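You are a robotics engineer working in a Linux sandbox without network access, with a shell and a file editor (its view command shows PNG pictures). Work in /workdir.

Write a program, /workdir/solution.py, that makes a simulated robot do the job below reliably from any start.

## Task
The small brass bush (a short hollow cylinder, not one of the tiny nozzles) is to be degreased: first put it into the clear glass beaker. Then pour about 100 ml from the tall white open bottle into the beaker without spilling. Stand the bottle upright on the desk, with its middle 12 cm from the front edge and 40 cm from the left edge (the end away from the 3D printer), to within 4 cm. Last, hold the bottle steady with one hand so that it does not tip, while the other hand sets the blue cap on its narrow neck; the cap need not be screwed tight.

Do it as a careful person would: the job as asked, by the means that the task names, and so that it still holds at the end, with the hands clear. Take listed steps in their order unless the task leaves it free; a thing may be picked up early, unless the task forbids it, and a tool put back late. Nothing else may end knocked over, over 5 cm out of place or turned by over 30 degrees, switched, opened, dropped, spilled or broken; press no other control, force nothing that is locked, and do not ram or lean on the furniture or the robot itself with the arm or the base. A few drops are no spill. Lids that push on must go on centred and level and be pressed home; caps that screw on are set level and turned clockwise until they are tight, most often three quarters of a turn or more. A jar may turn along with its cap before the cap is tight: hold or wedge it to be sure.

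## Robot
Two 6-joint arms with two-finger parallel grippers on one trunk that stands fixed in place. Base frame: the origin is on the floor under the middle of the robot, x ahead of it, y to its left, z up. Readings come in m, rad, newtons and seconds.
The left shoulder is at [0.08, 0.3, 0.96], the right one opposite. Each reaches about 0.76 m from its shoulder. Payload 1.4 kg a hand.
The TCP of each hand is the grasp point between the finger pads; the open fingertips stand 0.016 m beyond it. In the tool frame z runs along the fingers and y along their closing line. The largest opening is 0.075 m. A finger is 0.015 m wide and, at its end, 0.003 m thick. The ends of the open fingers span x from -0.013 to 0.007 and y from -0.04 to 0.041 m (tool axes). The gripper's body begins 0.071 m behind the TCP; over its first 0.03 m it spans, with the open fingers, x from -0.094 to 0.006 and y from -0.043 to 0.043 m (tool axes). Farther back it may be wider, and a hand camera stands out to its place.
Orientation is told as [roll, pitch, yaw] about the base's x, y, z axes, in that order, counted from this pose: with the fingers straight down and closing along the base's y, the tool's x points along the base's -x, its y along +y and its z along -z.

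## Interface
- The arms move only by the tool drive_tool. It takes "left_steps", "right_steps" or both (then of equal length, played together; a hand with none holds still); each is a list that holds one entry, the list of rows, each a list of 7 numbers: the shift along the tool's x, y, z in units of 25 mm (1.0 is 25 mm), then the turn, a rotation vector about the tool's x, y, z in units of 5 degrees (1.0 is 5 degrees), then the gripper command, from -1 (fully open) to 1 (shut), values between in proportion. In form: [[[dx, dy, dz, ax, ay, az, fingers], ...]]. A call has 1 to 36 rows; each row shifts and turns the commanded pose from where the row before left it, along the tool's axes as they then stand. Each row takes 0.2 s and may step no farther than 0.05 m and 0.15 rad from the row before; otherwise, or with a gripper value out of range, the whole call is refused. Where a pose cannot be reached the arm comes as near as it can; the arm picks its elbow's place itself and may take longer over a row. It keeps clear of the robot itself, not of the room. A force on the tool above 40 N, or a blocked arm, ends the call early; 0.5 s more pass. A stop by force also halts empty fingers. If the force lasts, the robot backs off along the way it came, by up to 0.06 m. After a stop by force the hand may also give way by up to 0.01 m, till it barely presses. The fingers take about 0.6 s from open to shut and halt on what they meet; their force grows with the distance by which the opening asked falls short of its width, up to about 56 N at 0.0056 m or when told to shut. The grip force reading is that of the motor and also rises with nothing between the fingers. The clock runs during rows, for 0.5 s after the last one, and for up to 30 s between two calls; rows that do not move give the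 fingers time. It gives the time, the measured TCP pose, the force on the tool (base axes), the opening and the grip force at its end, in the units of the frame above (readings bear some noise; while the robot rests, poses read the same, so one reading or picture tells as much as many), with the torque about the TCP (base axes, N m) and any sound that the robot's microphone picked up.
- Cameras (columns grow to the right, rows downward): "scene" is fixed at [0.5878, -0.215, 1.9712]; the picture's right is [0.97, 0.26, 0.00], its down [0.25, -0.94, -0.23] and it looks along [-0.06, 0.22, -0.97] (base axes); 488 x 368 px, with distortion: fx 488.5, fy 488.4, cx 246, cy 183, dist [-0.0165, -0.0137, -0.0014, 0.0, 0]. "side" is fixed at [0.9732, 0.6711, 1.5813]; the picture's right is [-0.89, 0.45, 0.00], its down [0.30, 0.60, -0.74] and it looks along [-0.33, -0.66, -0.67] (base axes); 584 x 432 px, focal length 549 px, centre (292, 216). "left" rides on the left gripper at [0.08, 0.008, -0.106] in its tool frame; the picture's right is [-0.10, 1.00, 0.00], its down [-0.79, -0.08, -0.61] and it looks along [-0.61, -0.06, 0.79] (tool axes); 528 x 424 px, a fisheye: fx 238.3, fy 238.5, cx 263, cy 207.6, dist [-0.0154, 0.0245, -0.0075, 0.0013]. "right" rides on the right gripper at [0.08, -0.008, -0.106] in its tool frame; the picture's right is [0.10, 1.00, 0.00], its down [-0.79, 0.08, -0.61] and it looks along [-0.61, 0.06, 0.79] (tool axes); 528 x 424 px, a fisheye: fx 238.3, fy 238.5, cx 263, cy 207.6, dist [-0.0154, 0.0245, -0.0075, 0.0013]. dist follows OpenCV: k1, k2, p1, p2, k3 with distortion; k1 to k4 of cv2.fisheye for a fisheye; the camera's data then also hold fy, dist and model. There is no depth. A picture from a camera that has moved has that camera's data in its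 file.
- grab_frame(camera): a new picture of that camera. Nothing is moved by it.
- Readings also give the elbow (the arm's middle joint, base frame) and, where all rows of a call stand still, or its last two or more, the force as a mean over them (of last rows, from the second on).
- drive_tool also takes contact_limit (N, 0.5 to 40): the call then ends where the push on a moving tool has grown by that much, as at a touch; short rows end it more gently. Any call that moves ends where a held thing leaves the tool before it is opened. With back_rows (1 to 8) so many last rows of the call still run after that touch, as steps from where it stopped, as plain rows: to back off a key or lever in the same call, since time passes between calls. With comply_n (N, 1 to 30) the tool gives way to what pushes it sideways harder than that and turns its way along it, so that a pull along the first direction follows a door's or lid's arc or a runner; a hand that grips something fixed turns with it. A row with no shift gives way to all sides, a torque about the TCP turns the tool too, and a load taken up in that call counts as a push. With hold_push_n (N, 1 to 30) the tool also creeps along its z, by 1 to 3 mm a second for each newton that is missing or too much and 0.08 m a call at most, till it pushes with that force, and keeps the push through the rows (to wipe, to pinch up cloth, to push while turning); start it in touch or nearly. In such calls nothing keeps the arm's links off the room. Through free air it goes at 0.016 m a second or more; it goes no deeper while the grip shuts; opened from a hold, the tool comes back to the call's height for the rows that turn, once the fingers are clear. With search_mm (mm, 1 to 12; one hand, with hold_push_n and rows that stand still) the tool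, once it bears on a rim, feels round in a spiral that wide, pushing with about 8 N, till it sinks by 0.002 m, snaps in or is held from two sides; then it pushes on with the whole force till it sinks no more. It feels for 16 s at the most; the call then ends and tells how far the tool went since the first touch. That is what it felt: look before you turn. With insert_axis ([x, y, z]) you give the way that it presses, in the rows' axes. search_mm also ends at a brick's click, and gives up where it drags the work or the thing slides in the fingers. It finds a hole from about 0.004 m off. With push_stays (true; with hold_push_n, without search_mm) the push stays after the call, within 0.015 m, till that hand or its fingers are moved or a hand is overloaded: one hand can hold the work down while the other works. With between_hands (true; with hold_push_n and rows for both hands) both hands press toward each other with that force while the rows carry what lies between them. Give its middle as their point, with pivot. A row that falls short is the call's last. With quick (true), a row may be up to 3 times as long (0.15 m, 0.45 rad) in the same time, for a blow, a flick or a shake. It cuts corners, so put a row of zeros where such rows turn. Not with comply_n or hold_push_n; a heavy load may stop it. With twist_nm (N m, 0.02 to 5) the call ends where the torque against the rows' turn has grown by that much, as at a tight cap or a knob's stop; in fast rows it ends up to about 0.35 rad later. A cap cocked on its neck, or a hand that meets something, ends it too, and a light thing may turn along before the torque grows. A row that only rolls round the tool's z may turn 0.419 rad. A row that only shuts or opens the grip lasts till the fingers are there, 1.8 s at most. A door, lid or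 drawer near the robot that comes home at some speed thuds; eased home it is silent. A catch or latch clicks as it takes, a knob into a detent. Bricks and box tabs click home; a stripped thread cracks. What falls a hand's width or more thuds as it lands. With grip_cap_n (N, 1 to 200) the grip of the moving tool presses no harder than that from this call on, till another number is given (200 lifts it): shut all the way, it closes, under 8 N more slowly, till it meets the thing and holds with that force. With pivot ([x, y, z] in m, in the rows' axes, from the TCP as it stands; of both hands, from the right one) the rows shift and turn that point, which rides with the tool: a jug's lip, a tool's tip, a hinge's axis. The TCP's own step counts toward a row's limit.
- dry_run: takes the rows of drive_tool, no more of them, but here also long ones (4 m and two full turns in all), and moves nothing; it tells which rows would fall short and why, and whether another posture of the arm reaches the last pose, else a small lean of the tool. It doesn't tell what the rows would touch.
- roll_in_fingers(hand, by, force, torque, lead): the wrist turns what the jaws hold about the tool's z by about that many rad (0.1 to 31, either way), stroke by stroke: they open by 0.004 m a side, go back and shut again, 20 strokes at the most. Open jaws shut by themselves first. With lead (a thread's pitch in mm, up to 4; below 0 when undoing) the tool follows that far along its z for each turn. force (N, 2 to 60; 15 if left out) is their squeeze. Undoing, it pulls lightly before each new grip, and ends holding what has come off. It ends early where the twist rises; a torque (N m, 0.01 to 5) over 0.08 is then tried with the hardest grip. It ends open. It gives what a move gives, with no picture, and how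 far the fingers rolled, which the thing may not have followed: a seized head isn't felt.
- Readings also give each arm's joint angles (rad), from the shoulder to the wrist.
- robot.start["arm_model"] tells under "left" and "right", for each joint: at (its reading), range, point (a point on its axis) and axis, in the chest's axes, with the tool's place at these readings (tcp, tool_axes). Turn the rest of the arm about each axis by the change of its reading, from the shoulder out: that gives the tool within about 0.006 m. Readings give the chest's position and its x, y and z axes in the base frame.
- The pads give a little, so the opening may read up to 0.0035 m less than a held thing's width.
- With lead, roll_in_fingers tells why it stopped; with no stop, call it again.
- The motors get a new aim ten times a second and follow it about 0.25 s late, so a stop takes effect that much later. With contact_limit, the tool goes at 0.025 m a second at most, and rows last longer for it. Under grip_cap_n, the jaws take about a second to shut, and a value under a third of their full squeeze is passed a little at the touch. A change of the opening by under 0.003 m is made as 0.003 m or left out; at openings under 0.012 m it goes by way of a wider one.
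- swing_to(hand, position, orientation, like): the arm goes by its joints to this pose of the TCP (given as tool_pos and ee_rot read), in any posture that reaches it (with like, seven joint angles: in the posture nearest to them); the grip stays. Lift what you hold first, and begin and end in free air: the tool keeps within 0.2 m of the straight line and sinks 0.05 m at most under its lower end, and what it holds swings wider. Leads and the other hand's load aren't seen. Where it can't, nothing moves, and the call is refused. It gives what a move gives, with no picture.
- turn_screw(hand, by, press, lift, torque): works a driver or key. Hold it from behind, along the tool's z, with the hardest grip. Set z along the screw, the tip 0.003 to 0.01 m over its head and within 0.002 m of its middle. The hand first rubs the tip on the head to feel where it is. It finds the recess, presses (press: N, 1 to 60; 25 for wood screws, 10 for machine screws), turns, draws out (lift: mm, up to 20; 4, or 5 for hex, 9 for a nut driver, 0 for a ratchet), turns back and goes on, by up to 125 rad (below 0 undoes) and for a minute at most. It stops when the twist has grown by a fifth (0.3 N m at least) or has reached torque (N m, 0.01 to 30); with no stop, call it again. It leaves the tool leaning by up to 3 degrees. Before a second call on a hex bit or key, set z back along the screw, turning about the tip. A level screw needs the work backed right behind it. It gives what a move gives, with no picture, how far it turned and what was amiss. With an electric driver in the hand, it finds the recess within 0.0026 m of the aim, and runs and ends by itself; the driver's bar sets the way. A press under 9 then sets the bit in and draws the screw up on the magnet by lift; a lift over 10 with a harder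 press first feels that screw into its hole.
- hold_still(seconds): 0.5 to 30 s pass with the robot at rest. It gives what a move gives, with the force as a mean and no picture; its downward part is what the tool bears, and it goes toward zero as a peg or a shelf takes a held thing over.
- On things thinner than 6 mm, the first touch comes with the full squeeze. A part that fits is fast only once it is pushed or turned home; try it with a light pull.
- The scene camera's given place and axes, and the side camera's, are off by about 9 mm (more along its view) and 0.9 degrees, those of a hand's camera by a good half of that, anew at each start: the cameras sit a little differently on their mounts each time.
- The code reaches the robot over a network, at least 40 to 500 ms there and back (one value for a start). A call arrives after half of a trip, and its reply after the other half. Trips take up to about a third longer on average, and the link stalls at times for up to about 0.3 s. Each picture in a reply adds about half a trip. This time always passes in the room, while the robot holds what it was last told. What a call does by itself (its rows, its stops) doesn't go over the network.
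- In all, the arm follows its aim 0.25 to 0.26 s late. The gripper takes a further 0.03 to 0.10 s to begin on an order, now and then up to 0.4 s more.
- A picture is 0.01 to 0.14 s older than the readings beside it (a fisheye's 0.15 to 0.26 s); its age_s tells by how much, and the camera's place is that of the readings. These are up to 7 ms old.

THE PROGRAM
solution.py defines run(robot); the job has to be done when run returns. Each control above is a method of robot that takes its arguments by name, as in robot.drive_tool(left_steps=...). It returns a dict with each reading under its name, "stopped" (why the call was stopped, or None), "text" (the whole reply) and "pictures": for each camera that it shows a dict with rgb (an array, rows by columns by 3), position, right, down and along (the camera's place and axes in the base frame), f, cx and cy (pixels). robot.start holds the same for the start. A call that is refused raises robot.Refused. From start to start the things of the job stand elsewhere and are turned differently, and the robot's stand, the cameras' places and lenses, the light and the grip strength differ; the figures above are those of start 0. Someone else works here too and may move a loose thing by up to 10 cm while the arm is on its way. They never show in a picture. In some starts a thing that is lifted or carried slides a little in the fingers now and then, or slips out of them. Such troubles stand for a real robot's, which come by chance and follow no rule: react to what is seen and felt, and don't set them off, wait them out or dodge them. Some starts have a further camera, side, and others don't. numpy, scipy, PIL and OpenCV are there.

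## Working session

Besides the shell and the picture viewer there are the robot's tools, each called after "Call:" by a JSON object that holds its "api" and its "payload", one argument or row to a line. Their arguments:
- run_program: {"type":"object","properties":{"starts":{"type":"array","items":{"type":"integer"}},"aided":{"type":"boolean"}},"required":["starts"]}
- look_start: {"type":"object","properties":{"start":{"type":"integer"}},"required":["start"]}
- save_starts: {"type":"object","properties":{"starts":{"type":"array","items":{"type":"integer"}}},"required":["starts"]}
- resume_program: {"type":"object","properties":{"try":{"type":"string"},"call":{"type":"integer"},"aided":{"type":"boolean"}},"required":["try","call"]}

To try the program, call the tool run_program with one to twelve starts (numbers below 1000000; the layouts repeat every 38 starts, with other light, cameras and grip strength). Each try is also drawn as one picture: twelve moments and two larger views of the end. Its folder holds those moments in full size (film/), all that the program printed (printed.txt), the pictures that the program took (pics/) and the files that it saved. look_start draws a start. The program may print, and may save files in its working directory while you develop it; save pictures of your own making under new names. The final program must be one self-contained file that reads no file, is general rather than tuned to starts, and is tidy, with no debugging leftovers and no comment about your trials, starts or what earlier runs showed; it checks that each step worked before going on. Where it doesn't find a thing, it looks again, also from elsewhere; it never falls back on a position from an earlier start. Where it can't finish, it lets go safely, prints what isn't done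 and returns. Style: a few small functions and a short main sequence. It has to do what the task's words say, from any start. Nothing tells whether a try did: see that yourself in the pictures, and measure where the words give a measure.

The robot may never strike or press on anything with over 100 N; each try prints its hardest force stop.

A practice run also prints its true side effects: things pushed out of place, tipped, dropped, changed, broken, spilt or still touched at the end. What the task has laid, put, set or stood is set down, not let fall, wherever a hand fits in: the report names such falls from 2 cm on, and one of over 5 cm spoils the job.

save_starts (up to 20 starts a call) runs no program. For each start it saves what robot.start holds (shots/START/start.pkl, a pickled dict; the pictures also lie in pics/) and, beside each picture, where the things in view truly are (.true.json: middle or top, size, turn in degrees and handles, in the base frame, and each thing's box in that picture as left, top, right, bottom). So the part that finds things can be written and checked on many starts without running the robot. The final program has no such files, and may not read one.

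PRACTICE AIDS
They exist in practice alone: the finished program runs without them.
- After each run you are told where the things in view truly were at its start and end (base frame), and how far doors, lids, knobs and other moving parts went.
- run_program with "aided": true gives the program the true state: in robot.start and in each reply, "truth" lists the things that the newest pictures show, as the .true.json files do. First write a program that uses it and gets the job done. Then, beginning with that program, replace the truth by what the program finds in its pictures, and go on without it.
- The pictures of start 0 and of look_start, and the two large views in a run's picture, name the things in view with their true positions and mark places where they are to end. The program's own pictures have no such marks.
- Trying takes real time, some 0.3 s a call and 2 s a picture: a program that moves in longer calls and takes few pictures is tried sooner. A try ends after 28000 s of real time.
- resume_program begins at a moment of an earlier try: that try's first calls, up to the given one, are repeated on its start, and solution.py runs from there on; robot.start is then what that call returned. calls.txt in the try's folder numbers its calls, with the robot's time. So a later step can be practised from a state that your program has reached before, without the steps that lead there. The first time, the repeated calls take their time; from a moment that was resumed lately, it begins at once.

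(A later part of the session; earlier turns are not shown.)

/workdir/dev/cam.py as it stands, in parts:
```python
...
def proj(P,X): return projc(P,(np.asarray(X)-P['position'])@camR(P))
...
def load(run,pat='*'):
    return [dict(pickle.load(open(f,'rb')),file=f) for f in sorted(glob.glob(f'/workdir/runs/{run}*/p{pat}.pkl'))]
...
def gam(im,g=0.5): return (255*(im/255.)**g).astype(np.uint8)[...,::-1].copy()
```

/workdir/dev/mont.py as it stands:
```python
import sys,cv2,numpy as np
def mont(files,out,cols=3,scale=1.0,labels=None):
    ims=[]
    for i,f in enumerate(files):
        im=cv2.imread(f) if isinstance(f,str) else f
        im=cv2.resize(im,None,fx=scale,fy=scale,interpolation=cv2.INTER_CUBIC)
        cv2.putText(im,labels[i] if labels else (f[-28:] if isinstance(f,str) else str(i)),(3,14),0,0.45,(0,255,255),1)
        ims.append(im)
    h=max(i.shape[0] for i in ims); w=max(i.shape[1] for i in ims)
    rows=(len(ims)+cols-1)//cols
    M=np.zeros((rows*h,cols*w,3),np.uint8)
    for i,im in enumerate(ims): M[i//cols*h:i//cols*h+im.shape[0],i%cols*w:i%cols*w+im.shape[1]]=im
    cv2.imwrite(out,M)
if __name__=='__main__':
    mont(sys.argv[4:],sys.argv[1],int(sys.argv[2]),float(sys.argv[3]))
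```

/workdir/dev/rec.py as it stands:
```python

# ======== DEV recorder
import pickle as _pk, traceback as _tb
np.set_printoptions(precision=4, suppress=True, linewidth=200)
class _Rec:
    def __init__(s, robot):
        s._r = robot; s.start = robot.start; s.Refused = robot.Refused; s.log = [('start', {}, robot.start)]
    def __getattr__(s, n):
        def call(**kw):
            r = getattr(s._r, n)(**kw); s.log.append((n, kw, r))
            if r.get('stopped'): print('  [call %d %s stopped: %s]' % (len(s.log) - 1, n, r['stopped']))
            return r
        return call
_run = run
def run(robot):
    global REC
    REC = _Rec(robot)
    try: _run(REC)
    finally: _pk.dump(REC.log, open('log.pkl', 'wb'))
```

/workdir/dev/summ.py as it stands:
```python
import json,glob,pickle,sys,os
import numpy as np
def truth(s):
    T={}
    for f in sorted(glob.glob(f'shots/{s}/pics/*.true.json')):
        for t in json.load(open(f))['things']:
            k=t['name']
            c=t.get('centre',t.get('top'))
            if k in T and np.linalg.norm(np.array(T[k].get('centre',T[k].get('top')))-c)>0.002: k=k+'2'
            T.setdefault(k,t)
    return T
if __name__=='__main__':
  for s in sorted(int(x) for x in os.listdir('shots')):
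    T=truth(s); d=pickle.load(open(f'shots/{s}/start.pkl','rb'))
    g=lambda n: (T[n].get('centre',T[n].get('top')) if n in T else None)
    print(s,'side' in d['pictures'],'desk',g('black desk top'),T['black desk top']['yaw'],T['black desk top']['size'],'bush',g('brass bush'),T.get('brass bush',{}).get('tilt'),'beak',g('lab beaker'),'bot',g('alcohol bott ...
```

Call:
{"api": "run_program", "payload": {
  "starts": [9,11,13,17,26,30,32,8,23,0],
  "aided": true
}}

```text
start 9: the program ran to its end; ended at 62 s after 54 calls; force stops 0; side effects: none; picture: runs/009_start9/film.png
truly, at the start (base frame, m): brass bush middle [0.711, 0.064, 0.758], turned 97.0 degrees; lab beaker middle [0.569, 0.089, 0.797], turned 125.0 degrees; alcohol bottle middle [0.541, -0.195, 0.827], turned 69.0 degrees; black desk top top [0.75, -0.08, 0.75], turned -90.0 degrees; alcohol bottle cap middle [0.578, -0.02, 0.758], turned -90.0 degrees; sticky note middle [0.512, -0.284, 0.754], its own corners [[0.471, -0.25, 0.753], [0.477, -0.325, 0.753], [0.552, -0.319, 0.754], [0.546, -0.244, 0.754]], 100% lying open; sticky note pad middle [0.511, -0.285, 0.751], turned -85.0 degrees; rubber grommet middle [0.58, 0.423, 0.753], turned 0.0 degrees; pennant key tag middle [0.608, 0.208, 0.753], turned -137.0 degrees; spray cap middle [0.506, -0.528, 0.764], turned -90.0 degrees; spray button middle [0.678, -0.39, 0.858], slid to -0.0 (shut 0.0, open 0.004); spray bottle middle [0.678, -0.39, 0.798], turned -142.0 degrees; pencil middle [0.677, -0.324, 0.754], turned -108.0 degrees; printed test tower middle [0.736, -0.338, 0.871], turned -82.0 degrees; pennant key tag middle [0.7, 0.187, 0.753], turned -142.0 degrees; nozzle packet middle [0.718, -0.152, 0.757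], turned -140.0 degrees
truly, at the end (base frame, m): brass bush middle [0.711, 0.064, 0.758], turned 97.0 degrees; lab beaker middle [0.569, 0.089, 0.797], turned 125.0 degrees; alcohol bottle middle [0.541, -0.195, 0.827], turned 69.0 degrees; black desk top top [0.75, -0.08, 0.75], turned -90.0 degrees; alcohol bottle cap middle [0.578, -0.02, 0.758], turned -90.0 degrees; sticky note middle [0.512, -0.284, 0.754], its own corners [[0.471, -0.25, 0.753], [0.477, -0.325, 0.753], [0.552, -0.319, 0.754], [0.546, -0.244, 0.754]], 100% lying open; sticky note pad middle [0.511, -0.285, 0.751], turned -85.0 degrees; spray cap middle [0.506, -0.528, 0.764], turned -90.0 degrees; rubber grommet middle [0.58, 0.423, 0.753], turned 0.0 degrees
truly, parts that move: spray button slides from 0 (shut) to 4 (open) mm: -0 at the start, -0 to -0 on the way, -0 at the end; taped box flap turns from 0 (shut) to 255 (open) degrees: 238 at the start, 238 to 238 on the way, 238 at the end; right box flap turns from 0 (shut) to 255 (open) degrees: 246 at the start, 246 to 246 on the way, 246 at the end
limit left [0.55 0.14 0.99] [-0.2673  1.0366  0.2402  1.6015  0.3521  0.9074]
short left [0.55 0.14 0.99] time: 11.8
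left_tool_pos: [0.5352, 0.1408, 0.9659]
left_ee_rot: [-0.031, -0.408, -1.201]
left_ft_force: [-0.3, -0.4, -0.7]
left_moment: [0.03, 0.08, 0.0]
left_grip_width: 0.0
left_grip_force: 42.4
lef
limit right [0.42 0.05 0.95] [0.7645 1.1192 0.2402 1.6126 0.0414 0.2374]
short right [0.42 0.05 0.95] time: 54.1
left_tool_pos: [0.2674, 0.3284, 1.0284]
left_ee_rot: [0.002, -0.215, 0.007]
left_ft_force: [0.5, 0.1, -0.5]
left_moment: [0.06, -0.07, 0.06]
left_grip_width: 0.0
left_grip_force: 44.3
left_

start 11: the program ran to its end; ended at 74 s after 54 calls; force stops 0; side effects: none; picture: runs/009_start11/film.png
truly, at the start (base frame, m): brass bush middle [0.639, 0.094, 0.758], turned 24.0 degrees; lab beaker middle [0.461, -0.085, 0.797], turned 39.0 degrees; alcohol bottle middle [0.274, -0.185, 0.827], turned -88.0 degrees; black desk top top [0.45, -0.13, 0.75], turned -90.0 degrees; alcohol bottle cap middle [0.337, -0.07, 0.758], turned -90.0 degrees; printed test tower middle [0.436, -0.388, 0.871], turned -82.0 degrees; spray button middle [0.378, -0.44, 0.858], slid to -0.0 (shut 0.0, open 0.004); pencil middle [0.377, -0.374, 0.754], turned -108.0 degrees; brass nozzle middle [0.416, -0.222, 0.757], turned -115.0 degrees; right box flap middle [0.498, 0.423, 0.862], turned to 246.0 degrees (shut 0.0, open 255.0); nozzle packet middle [0.418, -0.202, 0.757], turned -140.0 degrees; brass nozzle middle [0.425, -0.205, 0.757], turned -140.0 degrees; spray bottle middle [0.378, -0.44, 0.798], turned -142.0 degrees; brass nozzle middle [0.443, -0.2, 0.757], turned -165.0 degrees; rubber grommet middle [0.28, 0.373, 0.753], turned 0.0 degrees; bowl middle [0.562, -0.303, 0.783], turned -90.0 degrees
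truly, at the end (base frame, m): brass bush middle [0.639, 0.094, 0.758], turned 24.0 degrees; lab beaker middle [0.461, -0.085, 0.797], turned 39.0 degrees; alcohol bottle middle [0.274, -0.185, 0.827], turned -88.0 degrees; black desk top top [0.45, -0.13, 0.75], turned -90.0 degrees; alcohol bottle cap middle [0.337, -0.07, 0.758], turned -90.0 degrees; spray button middle [0.378, -0.44, 0.858], slid to -0.0 (shut 0.0, open 0.004); printed test tower middle [0.436, -0.388, 0.871], turned -82.0 degrees; print head lead middle [0.416, -0.559, 1.046]; rubber grommet middle [0.28, 0.373, 0.753], turned 0.0 degrees; spray bottle middle [0.378, -0.44, 0.798], turned -142.0 degrees; sticky note middle [0.212, -0.334, 0.754], its own corners [[0.171, -0.3, 0.753], [0.177, -0.375, 0.753], [0.252, -0.369, 0.754], [0.246, -0.294, 0.754]], 100% lying open; sticky note pad middle [0.211, -0.335, 0.751], turned -85.0 degrees; right box flap middle [0.498, 0.423, 0.862], turned to 246.0 degrees (shut 0.0, open 255.0); pencil middle [0.377, -0.374, 0.754], turned -108.0 degrees; taped box flap middle [0.323, 0.587, 0.878], turned to 238.0 degrees (shut 0.0, open 255.0); pennant key tag middle [0.308, 0.158, 0.753], turned -137.0 degrees
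truly, parts that move: spray button slides from 0 (shut) to 4 (open) mm: -0 at the start, -0 to -0 on the way, -0 at the end; right box flap turns from 0 (shut) to 255 (open) degrees: 246 at the start, 246 to 246 on the way, 246 at the end; gantry end stop slides from 0 (shut) to 2 (open) mm: -0 at the start, -0 to -0 on the way, -0 at the end; taped box flap turns from 0 (shut) to 255 (open) degrees: 238 at the start, 238 to 238 on the way, 238 at the end
limit left [0.55 0.14 0.99] [-0.2673  1.0366  0.2402  1.6015  0.3521  0.9074]
limit right [0.42 0.05 0.95] [0.7645 1.1192 0.2402 1.6126 0.0414 0.2374]
short right [0.42 0.05 0.95] time: 64.7
left_tool_pos: [0.2682, 0.3309, 1.0276]
left_ee_rot: [0.005, -0.217, 0.005]
left_ft_force: [1.4, -0.9, -0.8]
left_moment: [0.09, 0.0, 0.04]
left_grip_width: 0.0
left_grip_force: 39.9
left_j

start 13: the program ran to its end; ended at 60 s after 54 calls; force stops 0; side effects: none; picture: runs/009_start13/film.png
truly, at the start (base frame, m): brass bush middle [0.739, 0.052, 0.758], turned 27.0 degrees; lab beaker middle [0.389, 0.17, 0.797], turned 52.0 degrees; alcohol bottle middle [0.293, -0.072, 0.827], turned 22.0 degrees; black desk top top [0.55, -0.03, 0.75], turned -90.0 degrees; alcohol bottle cap middle [0.429, 0.03, 0.758], turned -90.0 degrees; spray button middle [0.478, -0.34, 0.858], slid to -0.0 (shut 0.0, open 0.004); spray bottle middle [0.478, -0.34, 0.798], turned -142.0 degrees; pennant key tag middle [0.408, 0.258, 0.753], turned -137.0 degrees; printed test tower middle [0.536, -0.288, 0.871], turned -82.0 degrees; pencil middle [0.477, -0.274, 0.754], turned -108.0 degrees; sticky note middle [0.312, -0.234, 0.754], its own corners [[0.271, -0.2, 0.753], [0.277, -0.275, 0.753], [0.352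, -0.269, 0.754], [0.346, -0.194, 0.754]], 100% lying open; sticky note pad middle [0.311, -0.235, 0.751], turned -85.0 degrees; pennant key tag middle [0.5, 0.237, 0.753], turned -142.0 degrees; head end stop middle [0.505, -0.481, 0.942], slid to -0.0 (shut 0.0, open 0.002); rubber grommet middle [0.38, 0.473, 0.753], turned 0.0 degrees; spray cap middle [0.306, -0.478, 0.764], turned -90.0 degrees
truly, at the end (base frame, m): brass bush middle [0.739, 0.052, 0.758], turned 27.0 degrees; lab beaker middle [0.389, 0.17, 0.797], turned 52.0 degrees; alcohol bottle middle [0.293, -0.072, 0.827], turned 22.0 degrees; black desk top top [0.55, -0.03, 0.75], turned -90.0 degrees; alcohol bottle cap middle [0.429, 0.03, 0.758], turned -90.0 degrees; spray button middle [0.478, -0.34, 0.858], slid to -0.0 (shut 0.0, open 0.004); print head lead middle [0.516, -0.459, 1.046]; sticky note middle [0.312, -0.234, 0.754], its own corners [[0.271, -0.2, 0.753], [0.277, -0.275, 0.753], [0.352, -0.269, 0.754], [0.346, -0.194, 0.754]], 100% lying open; sticky note pad middle [0.311, -0.235, 0.751], turned -85.0 degrees; spray cap middle [0.306, -0.478, 0.764], turned -90.0 degrees; print head middle [0.488, -0.528, 0.925], slid to 0.0 (shut 0.0, open 0.17); printed test tower middle [0.536, -0.288, 0.871], turned -82.0 degrees; spray bottle middle [0.478, -0.34, 0.798], turned -142.0 degrees; pennant key tag middle [0.408, 0.258, 0.753], turned -137.0 degrees; rubber grommet middle [0.38, 0.473, 0.753], turned 0.0 degrees; pencil middle [0.477, -0.274, 0.754], turned -108.0 degrees
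truly, parts that move: spray button slides from 0 (shut) to 4 (open) mm: -0 at the start, -0 to -0 on the way, -0 at the end; head end stop slides from 0 (shut) to 2 (open) mm: -0 at the start, -0 to -0 on the way, -0 at the end; print head slides from 0 (shut) to 170 (open) mm: 0 at the start, 0 to 0 on the way, 0 at the end
limit left [0.55 0.14 0.99] [-0.2673  1.0366  0.2402  1.6015  0.3521  0.9074]
limit right [0.42 0.05 0.95] [0.7645 1.1192 0.2402 1.6126 0.0414 0.2374]
short right [0.42 0.05 0.95] time: 52.2
left_tool_pos: [0.2689, 0.3313, 1.0284]
left_ee_rot: [-0.004, -0.213, 0.002]
left_ft_force: [0.1, -1.1, -1.3]
left_moment: [0.04, -0.04, 0.01]
left_grip_width: 0.0
left_grip_force: 36.4
lef

start 17: the program ran to its end; ended at 61 s after 54 calls; force stops 0; side effects: none; picture: runs/009_start17/film.png
truly, at the start (base frame, m): brass bush middle [0.768, 0.221, 0.758], turned 52.0 degrees; lab beaker middle [0.55, 0.172, 0.797], turned -43.0 degrees; alcohol bottle middle [0.332, 0.08, 0.827], turned 62.0 degrees; black desk top top [0.6, 0.02, 0.75], turned -90.0 degrees; alcohol bottle cap middle [0.445, 0.08, 0.758], turned -90.0 degrees; spray button middle [0.528, -0.29, 0.858], slid to -0.0 (shut 0.0, open 0.004); pennant key tag middle [0.458, 0.308, 0.753], turned -137.0 degrees; spray bottle middle [0.528, -0.29, 0.798], turned -142.0 degrees; sticky note middle [0.362, -0.184, 0.754], its own corners [[0.321, -0.15, 0.753], [0.327, -0.225, 0.753], [0.402, -0.219, 0.754], [0.396, -0.144, 0.754]], 100% lying open; spray cap middle [0.356, -0.428, 0.764], turned -90.0 degrees; sticky note pad middle [0.361, -0.185, 0.751], turned -85.0 degrees; printed test tower middle [0.586, -0.238, 0.871], turned -82.0 degrees; pencil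 middle [0.527, -0.224, 0.754], turned -108.0 degrees; pennant key tag middle [0.55, 0.287, 0.753], turned -142.0 degrees; head end stop middle [0.555, -0.431, 0.942], slid to -0.0 (shut 0.0, open 0.002); gantry end stop middle [0.613, -0.374, 0.886], slid to -0.0 (shut 0.0, open 0.002)
truly, at the end (base frame, m): brass bush middle [0.768, 0.221, 0.758], turned 52.0 degrees; lab beaker middle [0.55, 0.172, 0.797], turned -43.0 degrees; alcohol bottle middle [0.332, 0.08, 0.827], turned 62.0 degrees; black desk top top [0.6, 0.02, 0.75], turned -90.0 degrees; alcohol bottle cap middle [0.445, 0.08, 0.758], turned -90.0 degrees; spray cap middle [0.356, -0.428, 0.764], turned -90.0 degrees; print head lead middle [0.566, -0.409, 1.046]; spray button middle [0.528, -0.29, 0.858], slid to -0.0 (shut 0.0, open 0.004); print head middle [0.538, -0.478, 0.925], slid to 0.0 (shut 0.0, open 0.17); sticky note middle [0.362, -0.184, 0.754], its own corners [[0.321, -0.15, 0.753], [0.327, -0.225, 0.753], [0.402, -0.219, 0.754], [0.396, -0.144, 0.754]], 100% lying open; sticky note pad middle [0.361, -0.185, 0.751], turned -85.0 degrees; pennant key tag middle [0.458, 0.308, 0.753], turned -137.0 degrees; spray bottle middle [0.528, -0.29, 0.798], turned -142.0 degrees; printed test tower middle [0.586, -0.238, 0.871], turned -82.0 degrees; rubber grommet middle [0.43, 0.523, 0.753], turned 0.0 degrees; printer gantry middle [0.59, -0.508, 0.941], slid to -0.0 (shut 0.0, open 0.2)
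truly, parts that move: spray button slides from 0 (shut) to 4 (open) mm: -0 at the start, -0 to -0 on the way, -0 at the end; head end stop slides from 0 (shut) to 2 (open) mm: -0 at the start, -0 to -0 on the way, -0 at the end; gantry end stop slides from 0 (shut) to 2 (open) mm: -0 at the start, -0 to -0 on the way, -0 at the end; print head slides from 0 (shut) to 170 (open) mm: 0 at the start, 0 to 0 on the way, 0 at the end; printer gantry slides from 0 (shut) to 200 (open) mm: -0 at the start, -0 to -0 on the way, -0 at the end; printer power switch turns from -12 (shut) to 12 (open) degrees: -12 at the start, -12 to -12 on the way, -12 at the end
limit left [0.55 0.14 0.99] [-0.2673  1.0366  0.2402  1.6015  0.3521  0.9074]
short left [0.55 0.14 0.99] time: 11.5
left_tool_pos: [0.5348, 0.1426, 0.9756]
left_ee_rot: [-0.005, -0.423, -1.209]
left_ft_force: [8.1, -3.1, 2.6]
left_moment: [0.1, 0.09, 0.07]
left_grip_width: 0.0
left_grip_force: 40.9
left_
limit right [0.42 0.05 0.95] [0.7645 1.1192 0.2402 1.6126 0.0414 0.2374]
short right [0.42 0.05 0.95] time: 53.7
left_tool_pos: [0.2683, 0.329, 1.0282]
left_ee_rot: [-0.003, -0.215, 0.003]
left_ft_force: [0.6, 0.1, -1.2]
left_moment: [0.04, -0.05, 0.01]
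left_grip_width: 0.0
left_grip_force: 41.4
left_

start 26: the program ran to its end; ended at 74 s after 54 calls; force stops 0; side effects: none; picture: runs/009_start26/film.png
truly, at the start (base frame, m): brass bush middle [0.719, 0.12, 0.758], turned 138.0 degrees; lab beaker middle [0.327, 0.133, 0.797], turned -51.0 degrees; alcohol bottle middle [0.341, -0.122, 0.827], turned 134.0 degrees; black desk top top [0.55, -0.03, 0.75], turned -90.0 degrees; alcohol bottle cap middle [0.371, 0.03, 0.758], turned -90.0 degrees; spray button middle [0.478, -0.34, 0.858], slid to -0.0 (shut 0.0, open 0.004); spray bottle middle [0.478, -0.34, 0.798], turned -142.0 degrees; printed test tower middle [0.536, -0.288, 0.871], turned -82.0 degrees; pennant key tag middle [0.408, 0.258, 0.753], turned -137.0 degrees; pencil middle [0.477, -0.274, 0.754], turned -108.0 degrees; sticky note middle [0.312, -0.234, 0.754], its own corners [[0.271, -0.2, 0.753], [0.277, -0.275, 0.753], [0.352, -0.269, 0.754], [0.346, -0.194, 0.754]], 100% lying open; sticky note pad middle [0.311, -0.235, 0.751], turned -85.0 degrees; pennant key tag middle [0.5, 0.237, 0.753], turned -142.0 degrees; rubber grommet middle [0.38, 0.473, 0.753], turned 0.0 degrees; head end stop middle [0.505, -0.481, 0.942], slid to -0.0 (shut 0.0, open 0.002); spray cap middle [0.306, -0.478, 0.764], turned -90.0 degrees
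truly, at the end (base frame, m): brass bush middle [0.719, 0.12, 0.758], turned 138.0 degrees; lab beaker middle [0.327, 0.133, 0.797], turned -51.0 degrees; alcohol bottle middle [0.341, -0.122, 0.827], turned 134.0 degrees; black desk top top [0.55, -0.03, 0.75], turned -90.0 degrees; alcohol bottle cap middle [0.371, 0.03, 0.758], turned -90.0 degrees; spray button middle [0.478, -0.34, 0.858], slid to -0.0 (shut 0.0, open 0.004); print head lead middle [0.516, -0.459, 1.046]; sticky note middle [0.312, -0.234, 0.754], its own corners [[0.271, -0.2, 0.753], [0.277, -0.275, 0.753], [0.352, -0.269, 0.754], [0.346, -0.194, 0.754]], 100% lying open; sticky note pad middle [0.311, -0.235, 0.751], turned -85.0 degrees; spray cap middle [0.306, -0.478, 0.764], turned -90.0 degrees; spray bottle middle [0.478, -0.34, 0.798], turned -142.0 degrees; print head middle [0.488, -0.528, 0.925], slid to 0.0 (shut 0.0, open 0.17); printed test tower middle [0.536, -0.288, 0.871], turned -82.0 degrees; pennant key tag middle [0.408, 0.258, 0.753], turned -137.0 degrees; rubber grommet middle [0.38, 0.473, 0.753], turned 0.0 degrees; pencil middle [0.477, -0.274, 0.754], turned -108.0 degrees
truly, parts that move: spray button slides from 0 (shut) to 4 (open) mm: -0 at the start, -0 to -0 on the way, -0 at the end; head end stop slides from 0 (shut) to 2 (open) mm: -0 at the start, -0 to -0 on the way, -0 at the end; print head slides from 0 (shut) to 170 (open) mm: 0 at the start, 0 to 0 on the way, 0 at the end; right box flap turns from 0 (shut) to 255 (open) degrees: 246 at the start, 246 to 246 on the way, 246 at the end
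limit left [0.55 0.14 0.99] [-0.2673  1.0366  0.2402  1.6015  0.3521  0.9074]
limit right [0.42 0.05 0.95] [0.7645 1.1192 0.2402 1.6126 0.0414 0.2374]
short right [0.42 0.05 0.95] time: 65.2
left_tool_pos: [0.2691, 0.3274, 1.0274]
left_ee_rot: [-0.003, -0.216, 0.002]
left_ft_force: [-1.8, -0.6, -1.9]
left_moment: [0.03, -0.04, 0.05]
left_grip_width: 0.0
left_grip_force: 44.1
le
short right [0.4  0.05 0.97] time: 68.6
left_tool_pos: [0.2692, 0.3271, 1.0277]
left_ee_rot: [-0.003, -0.216, 0.002]
left_ft_force: [-0.6, -0.4, -1.4]
left_moment: [0.05, -0.04, 0.05]
left_grip_width: 0.0
left_grip_force: 43.3
le

start 30: the program ran to its end; ended at 73 s after 54 calls; force stops 0; side effects: none; picture: runs/009_start30/film.png
truly, at the start (base frame, m): brass bush middle [0.753, 0.109, 0.758], turned -8.0 degrees; lab beaker middle [0.771, 0.014, 0.797], turned 57.0 degrees; alcohol bottle middle [0.451, -0.053, 0.827], turned -155.0 degrees; black desk top top [0.7, -0.03, 0.75], turned -90.0 degrees; alcohol bottle cap middle [0.593, 0.03, 0.758], turned -90.0 degrees; sticky note middle [0.462, -0.234, 0.754], its own corners [[0.421, -0.2, 0.753], [0.427, -0.275, 0.753], [0.502, -0.269, 0.754], [0.496, -0.194, 0.754]], 100% lying open; sticky note pad middle [0.461, -0.235, 0.751], turned -85.0 degrees; pennant key tag middle [0.558, 0.258, 0.753], turned -137.0 degrees; spray cap middle [0.456, -0.478, 0.764], turned -90.0 degrees; spray button middle [0.628, -0.34, 0.858], slid to -0.0 (shut 0.0, open 0.004); spray bottle middle [0.628, -0.34, 0.798], turned -142.0 degrees; rubber grommet middle [0.53, 0.473, 0.753], turned 0.0 degrees; pencil middle [0.627, -0.274, 0.754], turned -108.0 degrees; printed test tower middle [0.686, -0.288, 0.871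], turned -82.0 degrees; pennant key tag middle [0.65, 0.237, 0.753], turned -142.0 degrees; head end stop middle [0.655, -0.481, 0.942], slid to -0.0 (shut 0.0, open 0.002)
truly, at the end (base frame, m): brass bush middle [0.753, 0.109, 0.758], turned -8.0 degrees; lab beaker middle [0.771, 0.014, 0.797], turned 57.0 degrees; alcohol bottle middle [0.451, -0.053, 0.827], turned -155.0 degrees; black desk top top [0.7, -0.03, 0.75], turned -90.0 degrees; alcohol bottle cap middle [0.593, 0.03, 0.758], turned -90.0 degrees; sticky note middle [0.462, -0.234, 0.754], its own corners [[0.421, -0.2, 0.753], [0.427, -0.275, 0.753], [0.502, -0.269, 0.754], [0.496, -0.194, 0.754]], 100% lying open; sticky note pad middle [0.461, -0.235, 0.751], turned -85.0 degrees; spray cap middle [0.456, -0.478, 0.764], turned -90.0 degrees; spray button middle [0.628, -0.34, 0.858], slid to -0.0 (shut 0.0, open 0.004); rubber grommet middle [0.53, 0.473, 0.753], turned 0.0 degrees; pennant key tag middle [0.558, 0.258, 0.753], turned -137.0 degrees; print head lead middle [0.666, -0.459, 1.046]; spray bottle middle [0.628, -0.34, 0.798], turned -142.0 degrees; print head middle [0.638, -0.528, 0.925], slid to 0.0 (shut 0.0, open 0.17); printed test tower middle [0.686, -0.288, 0.871], turned -82.0 degrees
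truly, parts that move: spray button slides from 0 (shut) to 4 (open) mm: -0 at the start, -0 to -0 on the way, -0 at the end; head end stop slides from 0 (shut) to 2 (open) mm: -0 at the start, -0 to -0 on the way, -0 at the end; print head slides from 0 (shut) to 170 (open) mm: 0 at the start, 0 to 0 on the way, 0 at the end
limit left [0.55 0.14 0.99] [-0.2673  1.0366  0.2402  1.6015  0.3521  0.9074]
limit right [0.42 0.05 0.95] [0.7645 1.1192 0.2402 1.6126 0.0414 0.2374]
short right [0.42 0.05 0.95] time: 64.0
left_tool_pos: [0.2684, 0.3293, 1.0279]
left_ee_rot: [0.0, -0.209, 0.005]
left_ft_force: [1.0, -0.4, -0.9]
left_moment: [0.02, -0.01, 0.05]
left_grip_width: 0.0
left_grip_force: 38.2
left_j

start 32: the program ran to its end; ended at 64 s after 54 calls; force stops 0; side effects: none; picture: runs/009_start32/film.png
truly, at the start (base frame, m): brass bush middle [0.737, 0.118, 0.758], turned 102.0 degrees; lab beaker middle [0.646, -0.043, 0.797], turned 74.0 degrees; alcohol bottle middle [0.544, -0.253, 0.827], turned 171.0 degrees; black desk top top [0.7, -0.08, 0.75], turned -90.0 degrees; alcohol bottle cap middle [0.557, -0.02, 0.758], turned -90.0 degrees; sticky note middle [0.462, -0.284, 0.754], its own corners [[0.421, -0.25, 0.753], [0.427, -0.325, 0.753], [0.502, -0.319, 0.754], [0.496, -0.244, 0.754]], 100% lying open; sticky note pad middle [0.461, -0.285, 0.751], turned -85.0 degrees; rubber grommet middle [0.53, 0.423, 0.753], turned 0.0 degrees; pennant key tag middle [0.558, 0.208, 0.753], turned -137.0 degrees; spray button middle [0.628, -0.39, 0.858], slid to -0.0 (shut 0.0, open 0.004); spray cap middle [0.456, -0.528, 0.764], turned -90.0 degrees; spray bottle middle [0.628, -0.39, 0.798], turned -142.0 degrees; pencil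 middle [0.627, -0.324, 0.754], turned -108.0 degrees; printed test tower middle [0.686, -0.338, 0.871], turned -82.0 degrees; pennant key tag middle [0.65, 0.187, 0.753], turned -142.0 degrees; nozzle packet middle [0.668, -0.152, 0.757], turned -140.0 degrees
truly, at the end (base frame, m): brass bush middle [0.737, 0.118, 0.758], turned 102.0 degrees; lab beaker middle [0.646, -0.043, 0.797], turned 74.0 degrees; alcohol bottle middle [0.544, -0.253, 0.827], turned 171.0 degrees; black desk top top [0.7, -0.08, 0.75], turned -90.0 degrees; alcohol bottle cap middle [0.557, -0.02, 0.758], turned -90.0 degrees; sticky note middle [0.462, -0.284, 0.754], its own corners [[0.421, -0.25, 0.753], [0.427, -0.325, 0.753], [0.502, -0.319, 0.754], [0.496, -0.244, 0.754]], 100% lying open; sticky note pad middle [0.461, -0.285, 0.751], turned -85.0 degrees; spray cap middle [0.456, -0.528, 0.764], turned -90.0 degrees; rubber grommet middle [0.53, 0.423, 0.753], turned 0.0 degrees; spray button middle [0.628, -0.39, 0.858], slid to -0.0 (shut 0.0, open 0.004); pennant key tag middle [0.558, 0.208, 0.753], turned -137.0 degrees; spray bottle middle [0.628, -0.39, 0.798], turned -142.0 degrees; print head lead middle [0.666, -0.509, 1.046]
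truly, parts that move: spray button slides from 0 (shut) to 4 (open) mm: -0 at the start, -0 to -0 on the way, -0 at the end; taped box flap turns from 0 (shut) to 255 (open) degrees: 238 at the start, 238 to 238 on the way, 238 at the end; head end stop slides from 0 (shut) to 2 (open) mm: -0 at the start, -0 to -0 on the way, -0 at the end; right box flap turns from 0 (shut) to 255 (open) degrees: 246 at the start, 246 to 246 on the way, 246 at the end; print head slides from 0 (shut) to 170 (open) mm: 0 at the start, 0 to 0 on the way, 0 at the end
limit left [0.55 0.14 0.99] [-0.2673  1.0366  0.2402  1.6015  0.3521  0.9074]
short left [0.55 0.12 0.99] time: 16.1
left_tool_pos: [0.5297, 0.1264, 0.9761]
left_ee_rot: [0.028, -0.546, -0.021]
left_ft_force: [-2.6, 2.6, -1.3]
left_moment: [-0.11, -0.02, -0.09]
left_grip_width: 0.0
left_grip_force: 38.2
l
limit right [0.42 0.05 0.95] [0.7645 1.1192 0.2402 1.6126 0.0414 0.2374]
short right [0.4  0.05 0.97] time: 59.3
left_tool_pos: [0.27, 0.3309, 1.0302]
left_ee_rot: [0.002, -0.213, 0.0]
left_ft_force: [0.4, -0.1, -0.9]
left_moment: [0.01, -0.03, 0.01]
left_grip_width: 0.0
left_grip_force: 37.1
left_joi

start 8: the program ran to its end; ended at 76 s after 54 calls; force stops 0; side effects: none; picture: runs/009_start8/film.png
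truly, at the start (base frame, m): brass bush middle [0.715, -0.087, 0.758], turned -162.0 degrees; lab beaker middle [0.475, -0.045, 0.797], turned 28.0 degrees; alcohol bottle middle [0.479, -0.252, 0.827], turned -172.0 degrees; black desk top top [0.65, -0.13, 0.75], turned -90.0 degrees; alcohol bottle cap middle [0.42, -0.131, 0.758], turned -90.0 degrees; sticky note middle [0.412, -0.334, 0.754], its own corners [[0.371, -0.3, 0.753], [0.377, -0.375, 0.753], [0.452, -0.369, 0.754], [0.446, -0.294, 0.754]], 100% lying open; sticky note pad middle [0.411, -0.335, 0.751], turned -85.0 degrees; rubber grommet middle [0.48, 0.373, 0.753], turned 0.0 degrees; pennant key tag middle [0.508, 0.158, 0.753], turned -137.0 degrees; spray button middle [0.578, -0.44, 0.858], slid to -0.0 (shut 0.0, open 0.004); pencil middle [0.577, -0.374, 0.754], turned -108.0 degrees; spray bottle middle [0.578, -0.44, 0.798], turned -142.0 degrees; printed test tower middle [0.636, -0.388, 0.871], turned -82.0 degrees; nozzle packet middle [0.618, -0.202, 0.757], turned -140.0 degrees; pennant key tag middle [0.6, 0.137, 0.753], turned -142.0 degrees; spray cap middle [0.406, -0.578, 0.764], turned -90.0 degrees
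truly, at the end (base frame, m): brass bush middle [0.715, -0.087, 0.758], turned -162.0 degrees; lab beaker middle [0.475, -0.045, 0.797], turned 28.0 degrees; alcohol bottle middle [0.479, -0.252, 0.827], turned -172.0 degrees; black desk top top [0.65, -0.13, 0.75], turned -90.0 degrees; alcohol bottle cap middle [0.42, -0.131, 0.758], turned -90.0 degrees; sticky note middle [0.412, -0.334, 0.754], its own corners [[0.371, -0.3, 0.753], [0.377, -0.375, 0.753], [0.452, -0.369, 0.754], [0.446, -0.294, 0.754]], 100% lying open; sticky note pad middle [0.411, -0.335, 0.751], turned -85.0 degrees; rubber grommet middle [0.48, 0.373, 0.753], turned 0.0 degrees; spray button middle [0.578, -0.44, 0.858], slid to -0.0 (shut 0.0, open 0.004); spray cap middle [0.406, -0.578, 0.764], turned -90.0 degrees; taped box flap middle [0.523, 0.587, 0.878], turned to 238.0 degrees (shut 0.0, open 255.0); pennant key tag middle [0.508, 0.158, 0.753], turned -137.0 degrees; spray bottle middle [0.578, -0.44, 0.798], turned -142.0 degrees; printed test tower middle [0.636, -0.388, 0.871], turned -82.0 degrees; pencil middle [0.577, -0.374, 0.754], turned -108.0 degrees; print head lead middle [0.616, -0.559, 1.046]
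truly, parts that move: spray button slides from 0 (shut) to 4 (open) mm: -0 at the start, -0 to -0 on the way, -0 at the end; taped box flap turns from 0 (shut) to 255 (open) degrees: 238 at the start, 238 to 238 on the way, 238 at the end; right box flap turns from 0 (shut) to 255 (open) degrees: 246 at the start, 246 to 246 on the way, 246 at the end; head end stop slides from 0 (shut) to 2 (open) mm: -0 at the start, -0 to -0 on the way, -0 at the end
limit left [0.55 0.14 0.99] [-0.2673  1.0366  0.2402  1.6015  0.3521  0.9074]
short left [0.55 0.12 0.99] time: 18.4
left_tool_pos: [0.5267, 0.1297, 0.9801]
left_ee_rot: [0.028, -0.536, -0.026]
left_ft_force: [-0.3, -0.2, -0.3]
left_moment: [-0.06, -0.01, -0.09]
left_grip_width: 0.0
left_grip_force: 40.5

limit right [0.42 0.05 0.95] [0.7645 1.1192 0.2402 1.6126 0.0414 0.2374]
short right [0.42 0.05 0.95] time: 66.8
left_tool_pos: [0.2686, 0.3275, 1.0274]
left_ee_rot: [0.0, -0.216, 0.002]
left_ft_force: [0.4, -0.7, -0.4]
left_moment: [0.03, -0.02, 0.01]
left_grip_width: 0.0
left_grip_force: 39.4
left_j
short right [0.4  0.05 0.97] time: 70.4
left_tool_pos: [0.2686, 0.3275, 1.0275]
left_ee_rot: [0.0, -0.216, 0.002]
left_ft_force: [0.8, 0.5, -0.6]
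left_moment: [-0.02, -0.01, 0.02]
left_grip_width: 0.0
left_grip_force: 39.0
left_j

start 23: the program ran to its end; ended at 75 s after 54 calls; force stops 0; side effects: none; picture: runs/009_start23/film.png
truly, at the start (base frame, m): brass bush middle [0.674, 0.093, 0.758], turned 148.0 degrees; lab beaker middle [0.732, 0.019, 0.797], turned -84.0 degrees; alcohol bottle middle [0.495, -0.034, 0.827], turned 139.0 degrees; black desk top top [0.75, -0.08, 0.75], turned -90.0 degrees; alcohol bottle cap middle [0.592, -0.02, 0.758], turned -90.0 degrees; sticky note middle [0.512, -0.284, 0.754], its own corners [[0.471, -0.25, 0.753], [0.477, -0.325, 0.753], [0.552, -0.319, 0.754], [0.546, -0.244, 0.754]], 100% lying open; sticky note pad middle [0.511, -0.285, 0.751], turned -85.0 degrees; rubber grommet middle [0.58, 0.423, 0.753], turned 0.0 degrees; pennant key tag middle [0.608, 0.208, 0.753], turned -137.0 degrees; spray cap middle [0.506, -0.528, 0.764], turned -90.0 degrees; spray button middle [0.678, -0.39, 0.858], slid to -0.0 (shut 0.0, open 0.004); spray bottle middle [0.678, -0.39, 0.798], turned -142.0 degrees; pencil middle [0.677, -0.324, 0.754], turned -108.0 degrees; printed test tower middle [0.736, -0.338, 0.871], turned -82.0 degrees; pennant key tag middle [0.7, 0.187, 0.753], turned -142.0 degrees; nozzle packet middle [0.718, -0.152, 0.757], turned -140.0 degrees
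truly, at the end (base frame, m): brass bush middle [0.674, 0.093, 0.758], turned 148.0 degrees; lab beaker middle [0.732, 0.019, 0.797], turned -84.0 degrees; alcohol bottle middle [0.495, -0.034, 0.827], turned 139.0 degrees; black desk top top [0.75, -0.08, 0.75], turned -90.0 degrees; alcohol bottle cap middle [0.592, -0.02, 0.758], turned -90.0 degrees; sticky note middle [0.512, -0.284, 0.754], its own corners [[0.471, -0.25, 0.753], [0.477, -0.325, 0.753], [0.552, -0.319, 0.754], [0.546, -0.244, 0.754]], 100% lying open; sticky note pad middle [0.511, -0.285, 0.751], turned -85.0 degrees; spray cap middle [0.506, -0.528, 0.764], turned -90.0 degrees; rubber grommet middle [0.58, 0.423, 0.753], turned 0.0 degrees; spray button middle [0.678, -0.39, 0.858], slid to -0.0 (shut 0.0, open 0.004)
truly, parts that move: spray button slides from 0 (shut) to 4 (open) mm: -0 at the start, -0 to -0 on the way, -0 at the end; taped box flap turns from 0 (shut) to 255 (open) degrees: 238 at the start, 238 to 238 on the way, 238 at the end; right box flap turns from 0 (shut) to 255 (open) degrees: 246 at the start, 246 to 246 on the way, 246 at the end
limit left [0.55 0.14 0.99] [-0.2673  1.0366  0.2402  1.6015  0.3521  0.9074]
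limit right [0.42 0.05 0.95] [0.7645 1.1192 0.2402 1.6126 0.0414 0.2374]
short right [0.42 0.05 0.95] time: 65.6
left_tool_pos: [0.2663, 0.3289, 1.0267]
left_ee_rot: [0.003, -0.213, 0.002]
left_ft_force: [0.1, -0.3, -1.1]
left_moment: [0.08, -0.01, 0.08]
left_grip_width: 0.0
left_grip_force: 35.2
left

start 0: the program ran to its end; ended at 61 s after 54 calls; force stops 0; side effects: none; picture: runs/009_start0/film.png
truly, at the start (base frame, m): brass bush middle [0.754, 0.148, 0.758], turned 34.0 degrees; lab beaker middle [0.525, 0.121, 0.797], turned 68.0 degrees; alcohol bottle middle [0.6, -0.148, 0.827], turned -15.0 degrees; black desk top top [0.75, -0.08, 0.75], turned -90.0 degrees; alcohol bottle cap middle [0.566, -0.02, 0.758], turned -90.0 degrees; sticky note middle [0.512, -0.284, 0.754], its own corners [[0.471, -0.25, 0.753], [0.477, -0.325, 0.753], [0.552, -0.319, 0.754], [0.546, -0.244, 0.754]], 100% lying open; sticky note pad middle [0.511, -0.285, 0.751], turned -85.0 degrees; rubber grommet middle [0.58, 0.423, 0.753], turned 0.0 degrees; pennant key tag middle [0.608, 0.208, 0.753], turned -137.0 degrees; spray cap middle [0.506, -0.528, 0.764], turned -90.0 degrees; spray button middle [0.678, -0.39, 0.858], slid to -0.0 (shut 0.0, open 0.004); spray bottle middle [0.678, -0.39, 0.798], turned -142.0 degrees; pencil middle [0.677, -0.324, 0.754], turned -108.0 degrees; printed test tower middle [0.736, -0.338, 0.871], turned -82.0 degrees; pennant key tag middle [0.7, 0.187, 0.753], turned -142.0 degrees; nozzle packet middle [0.718, -0.152, 0.757], turned -140.0 degrees
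truly, at the end (base frame, m): brass bush middle [0.754, 0.148, 0.758], turned 34.0 degrees; lab beaker middle [0.525, 0.121, 0.797], turned 68.0 degrees; alcohol bottle middle [0.6, -0.148, 0.827], turned -15.0 degrees; black desk top top [0.75, -0.08, 0.75], turned -90.0 degrees; alcohol bottle cap middle [0.566, -0.02, 0.758], turned -90.0 degrees; sticky note middle [0.512, -0.284, 0.754], its own corners [[0.471, -0.25, 0.753], [0.477, -0.325, 0.753], [0.552, -0.319, 0.754], [0.546, -0.244, 0.754]], 100% lying open; sticky note pad middle [0.511, -0.285, 0.751], turned -85.0 degrees; spray cap middle [0.506, -0.528, 0.764], turned -90.0 degrees; rubber grommet middle [0.58, 0.423, 0.753], turned 0.0 degrees; spray button middle [0.678, -0.39, 0.858], slid to -0.0 (shut 0.0, open 0.004)
truly, parts that move: spray button slides from 0 (shut) to 4 (open) mm: -0 at the start, -0 to -0 on the way, -0 at the end; taped box flap turns from 0 (shut) to 255 (open) degrees: 238 at the start, 238 to 238 on the way, 238 at the end; head end stop slides from 0 (shut) to 2 (open) mm: -0 at the start, -0 to -0 on the way, -0 at the end; right box flap turns from 0 (shut) to 255 (open) degrees: 246 at the start, 246 to 246 on the way, 246 at the end
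limit left [0.55 0.14 0.99] [-0.2673  1.0366  0.2402  1.6015  0.3521  0.9074]
short left [0.55 0.12 0.99] time: 15.4
left_tool_pos: [0.5315, 0.1266, 0.9779]
left_ee_rot: [0.028, -0.55, -0.022]
left_ft_force: [5.6, -1.9, 1.7]
left_moment: [0.0, 0.08, -0.07]
left_grip_width: 0.0
left_grip_force: 42.6
left_j
limit right [0.42 0.05 0.95] [0.7645 1.1192 0.2402 1.6126 0.0414 0.2374]
short right [0.42 0.05 0.95] time: 53.7
left_tool_pos: [0.2665, 0.3288, 1.0292]
left_ee_rot: [0.005, -0.21, 0.001]
left_ft_force: [0.9, 0.0, -0.5]
left_moment: [0.07, -0.03, 0.03]
left_grip_width: 0.0
left_grip_force: 43.0
left_j
```

```bash
cd /workdir
cat > dev/t.py <<'E'
import pickle,numpy as np,sys,cv2,os
sys.path.insert(0,'dev')
from mont import mont
from cam import *
from summ import truth
ims=[];L=[]
for s in (9,11,13,17,26,30,32,8,23,0):
    log=pickle.load(open(f'runs/009_start{s}/log.pkl','rb')); T=truth(s)
    Ps=[r['pictures'][k['camera']] for n,k,r in log if n=='grab_frame']
    for i in (0,2,9):
        P=Ps[i]; u=proj(P,np.array(T['lab beaker']['centre'])); 
        im=cv2.getRectSubPix(gam(P['rgb'],0.7),(130,130),tuple(map(float,u)))
        ims.append(im[::-1,::-1].copy()); L.append(f'{s}:{i}')
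mont(ims,'v/a.png',6,2.0,L)
E
python3 dev/t.py
```

```text
(no output)
```

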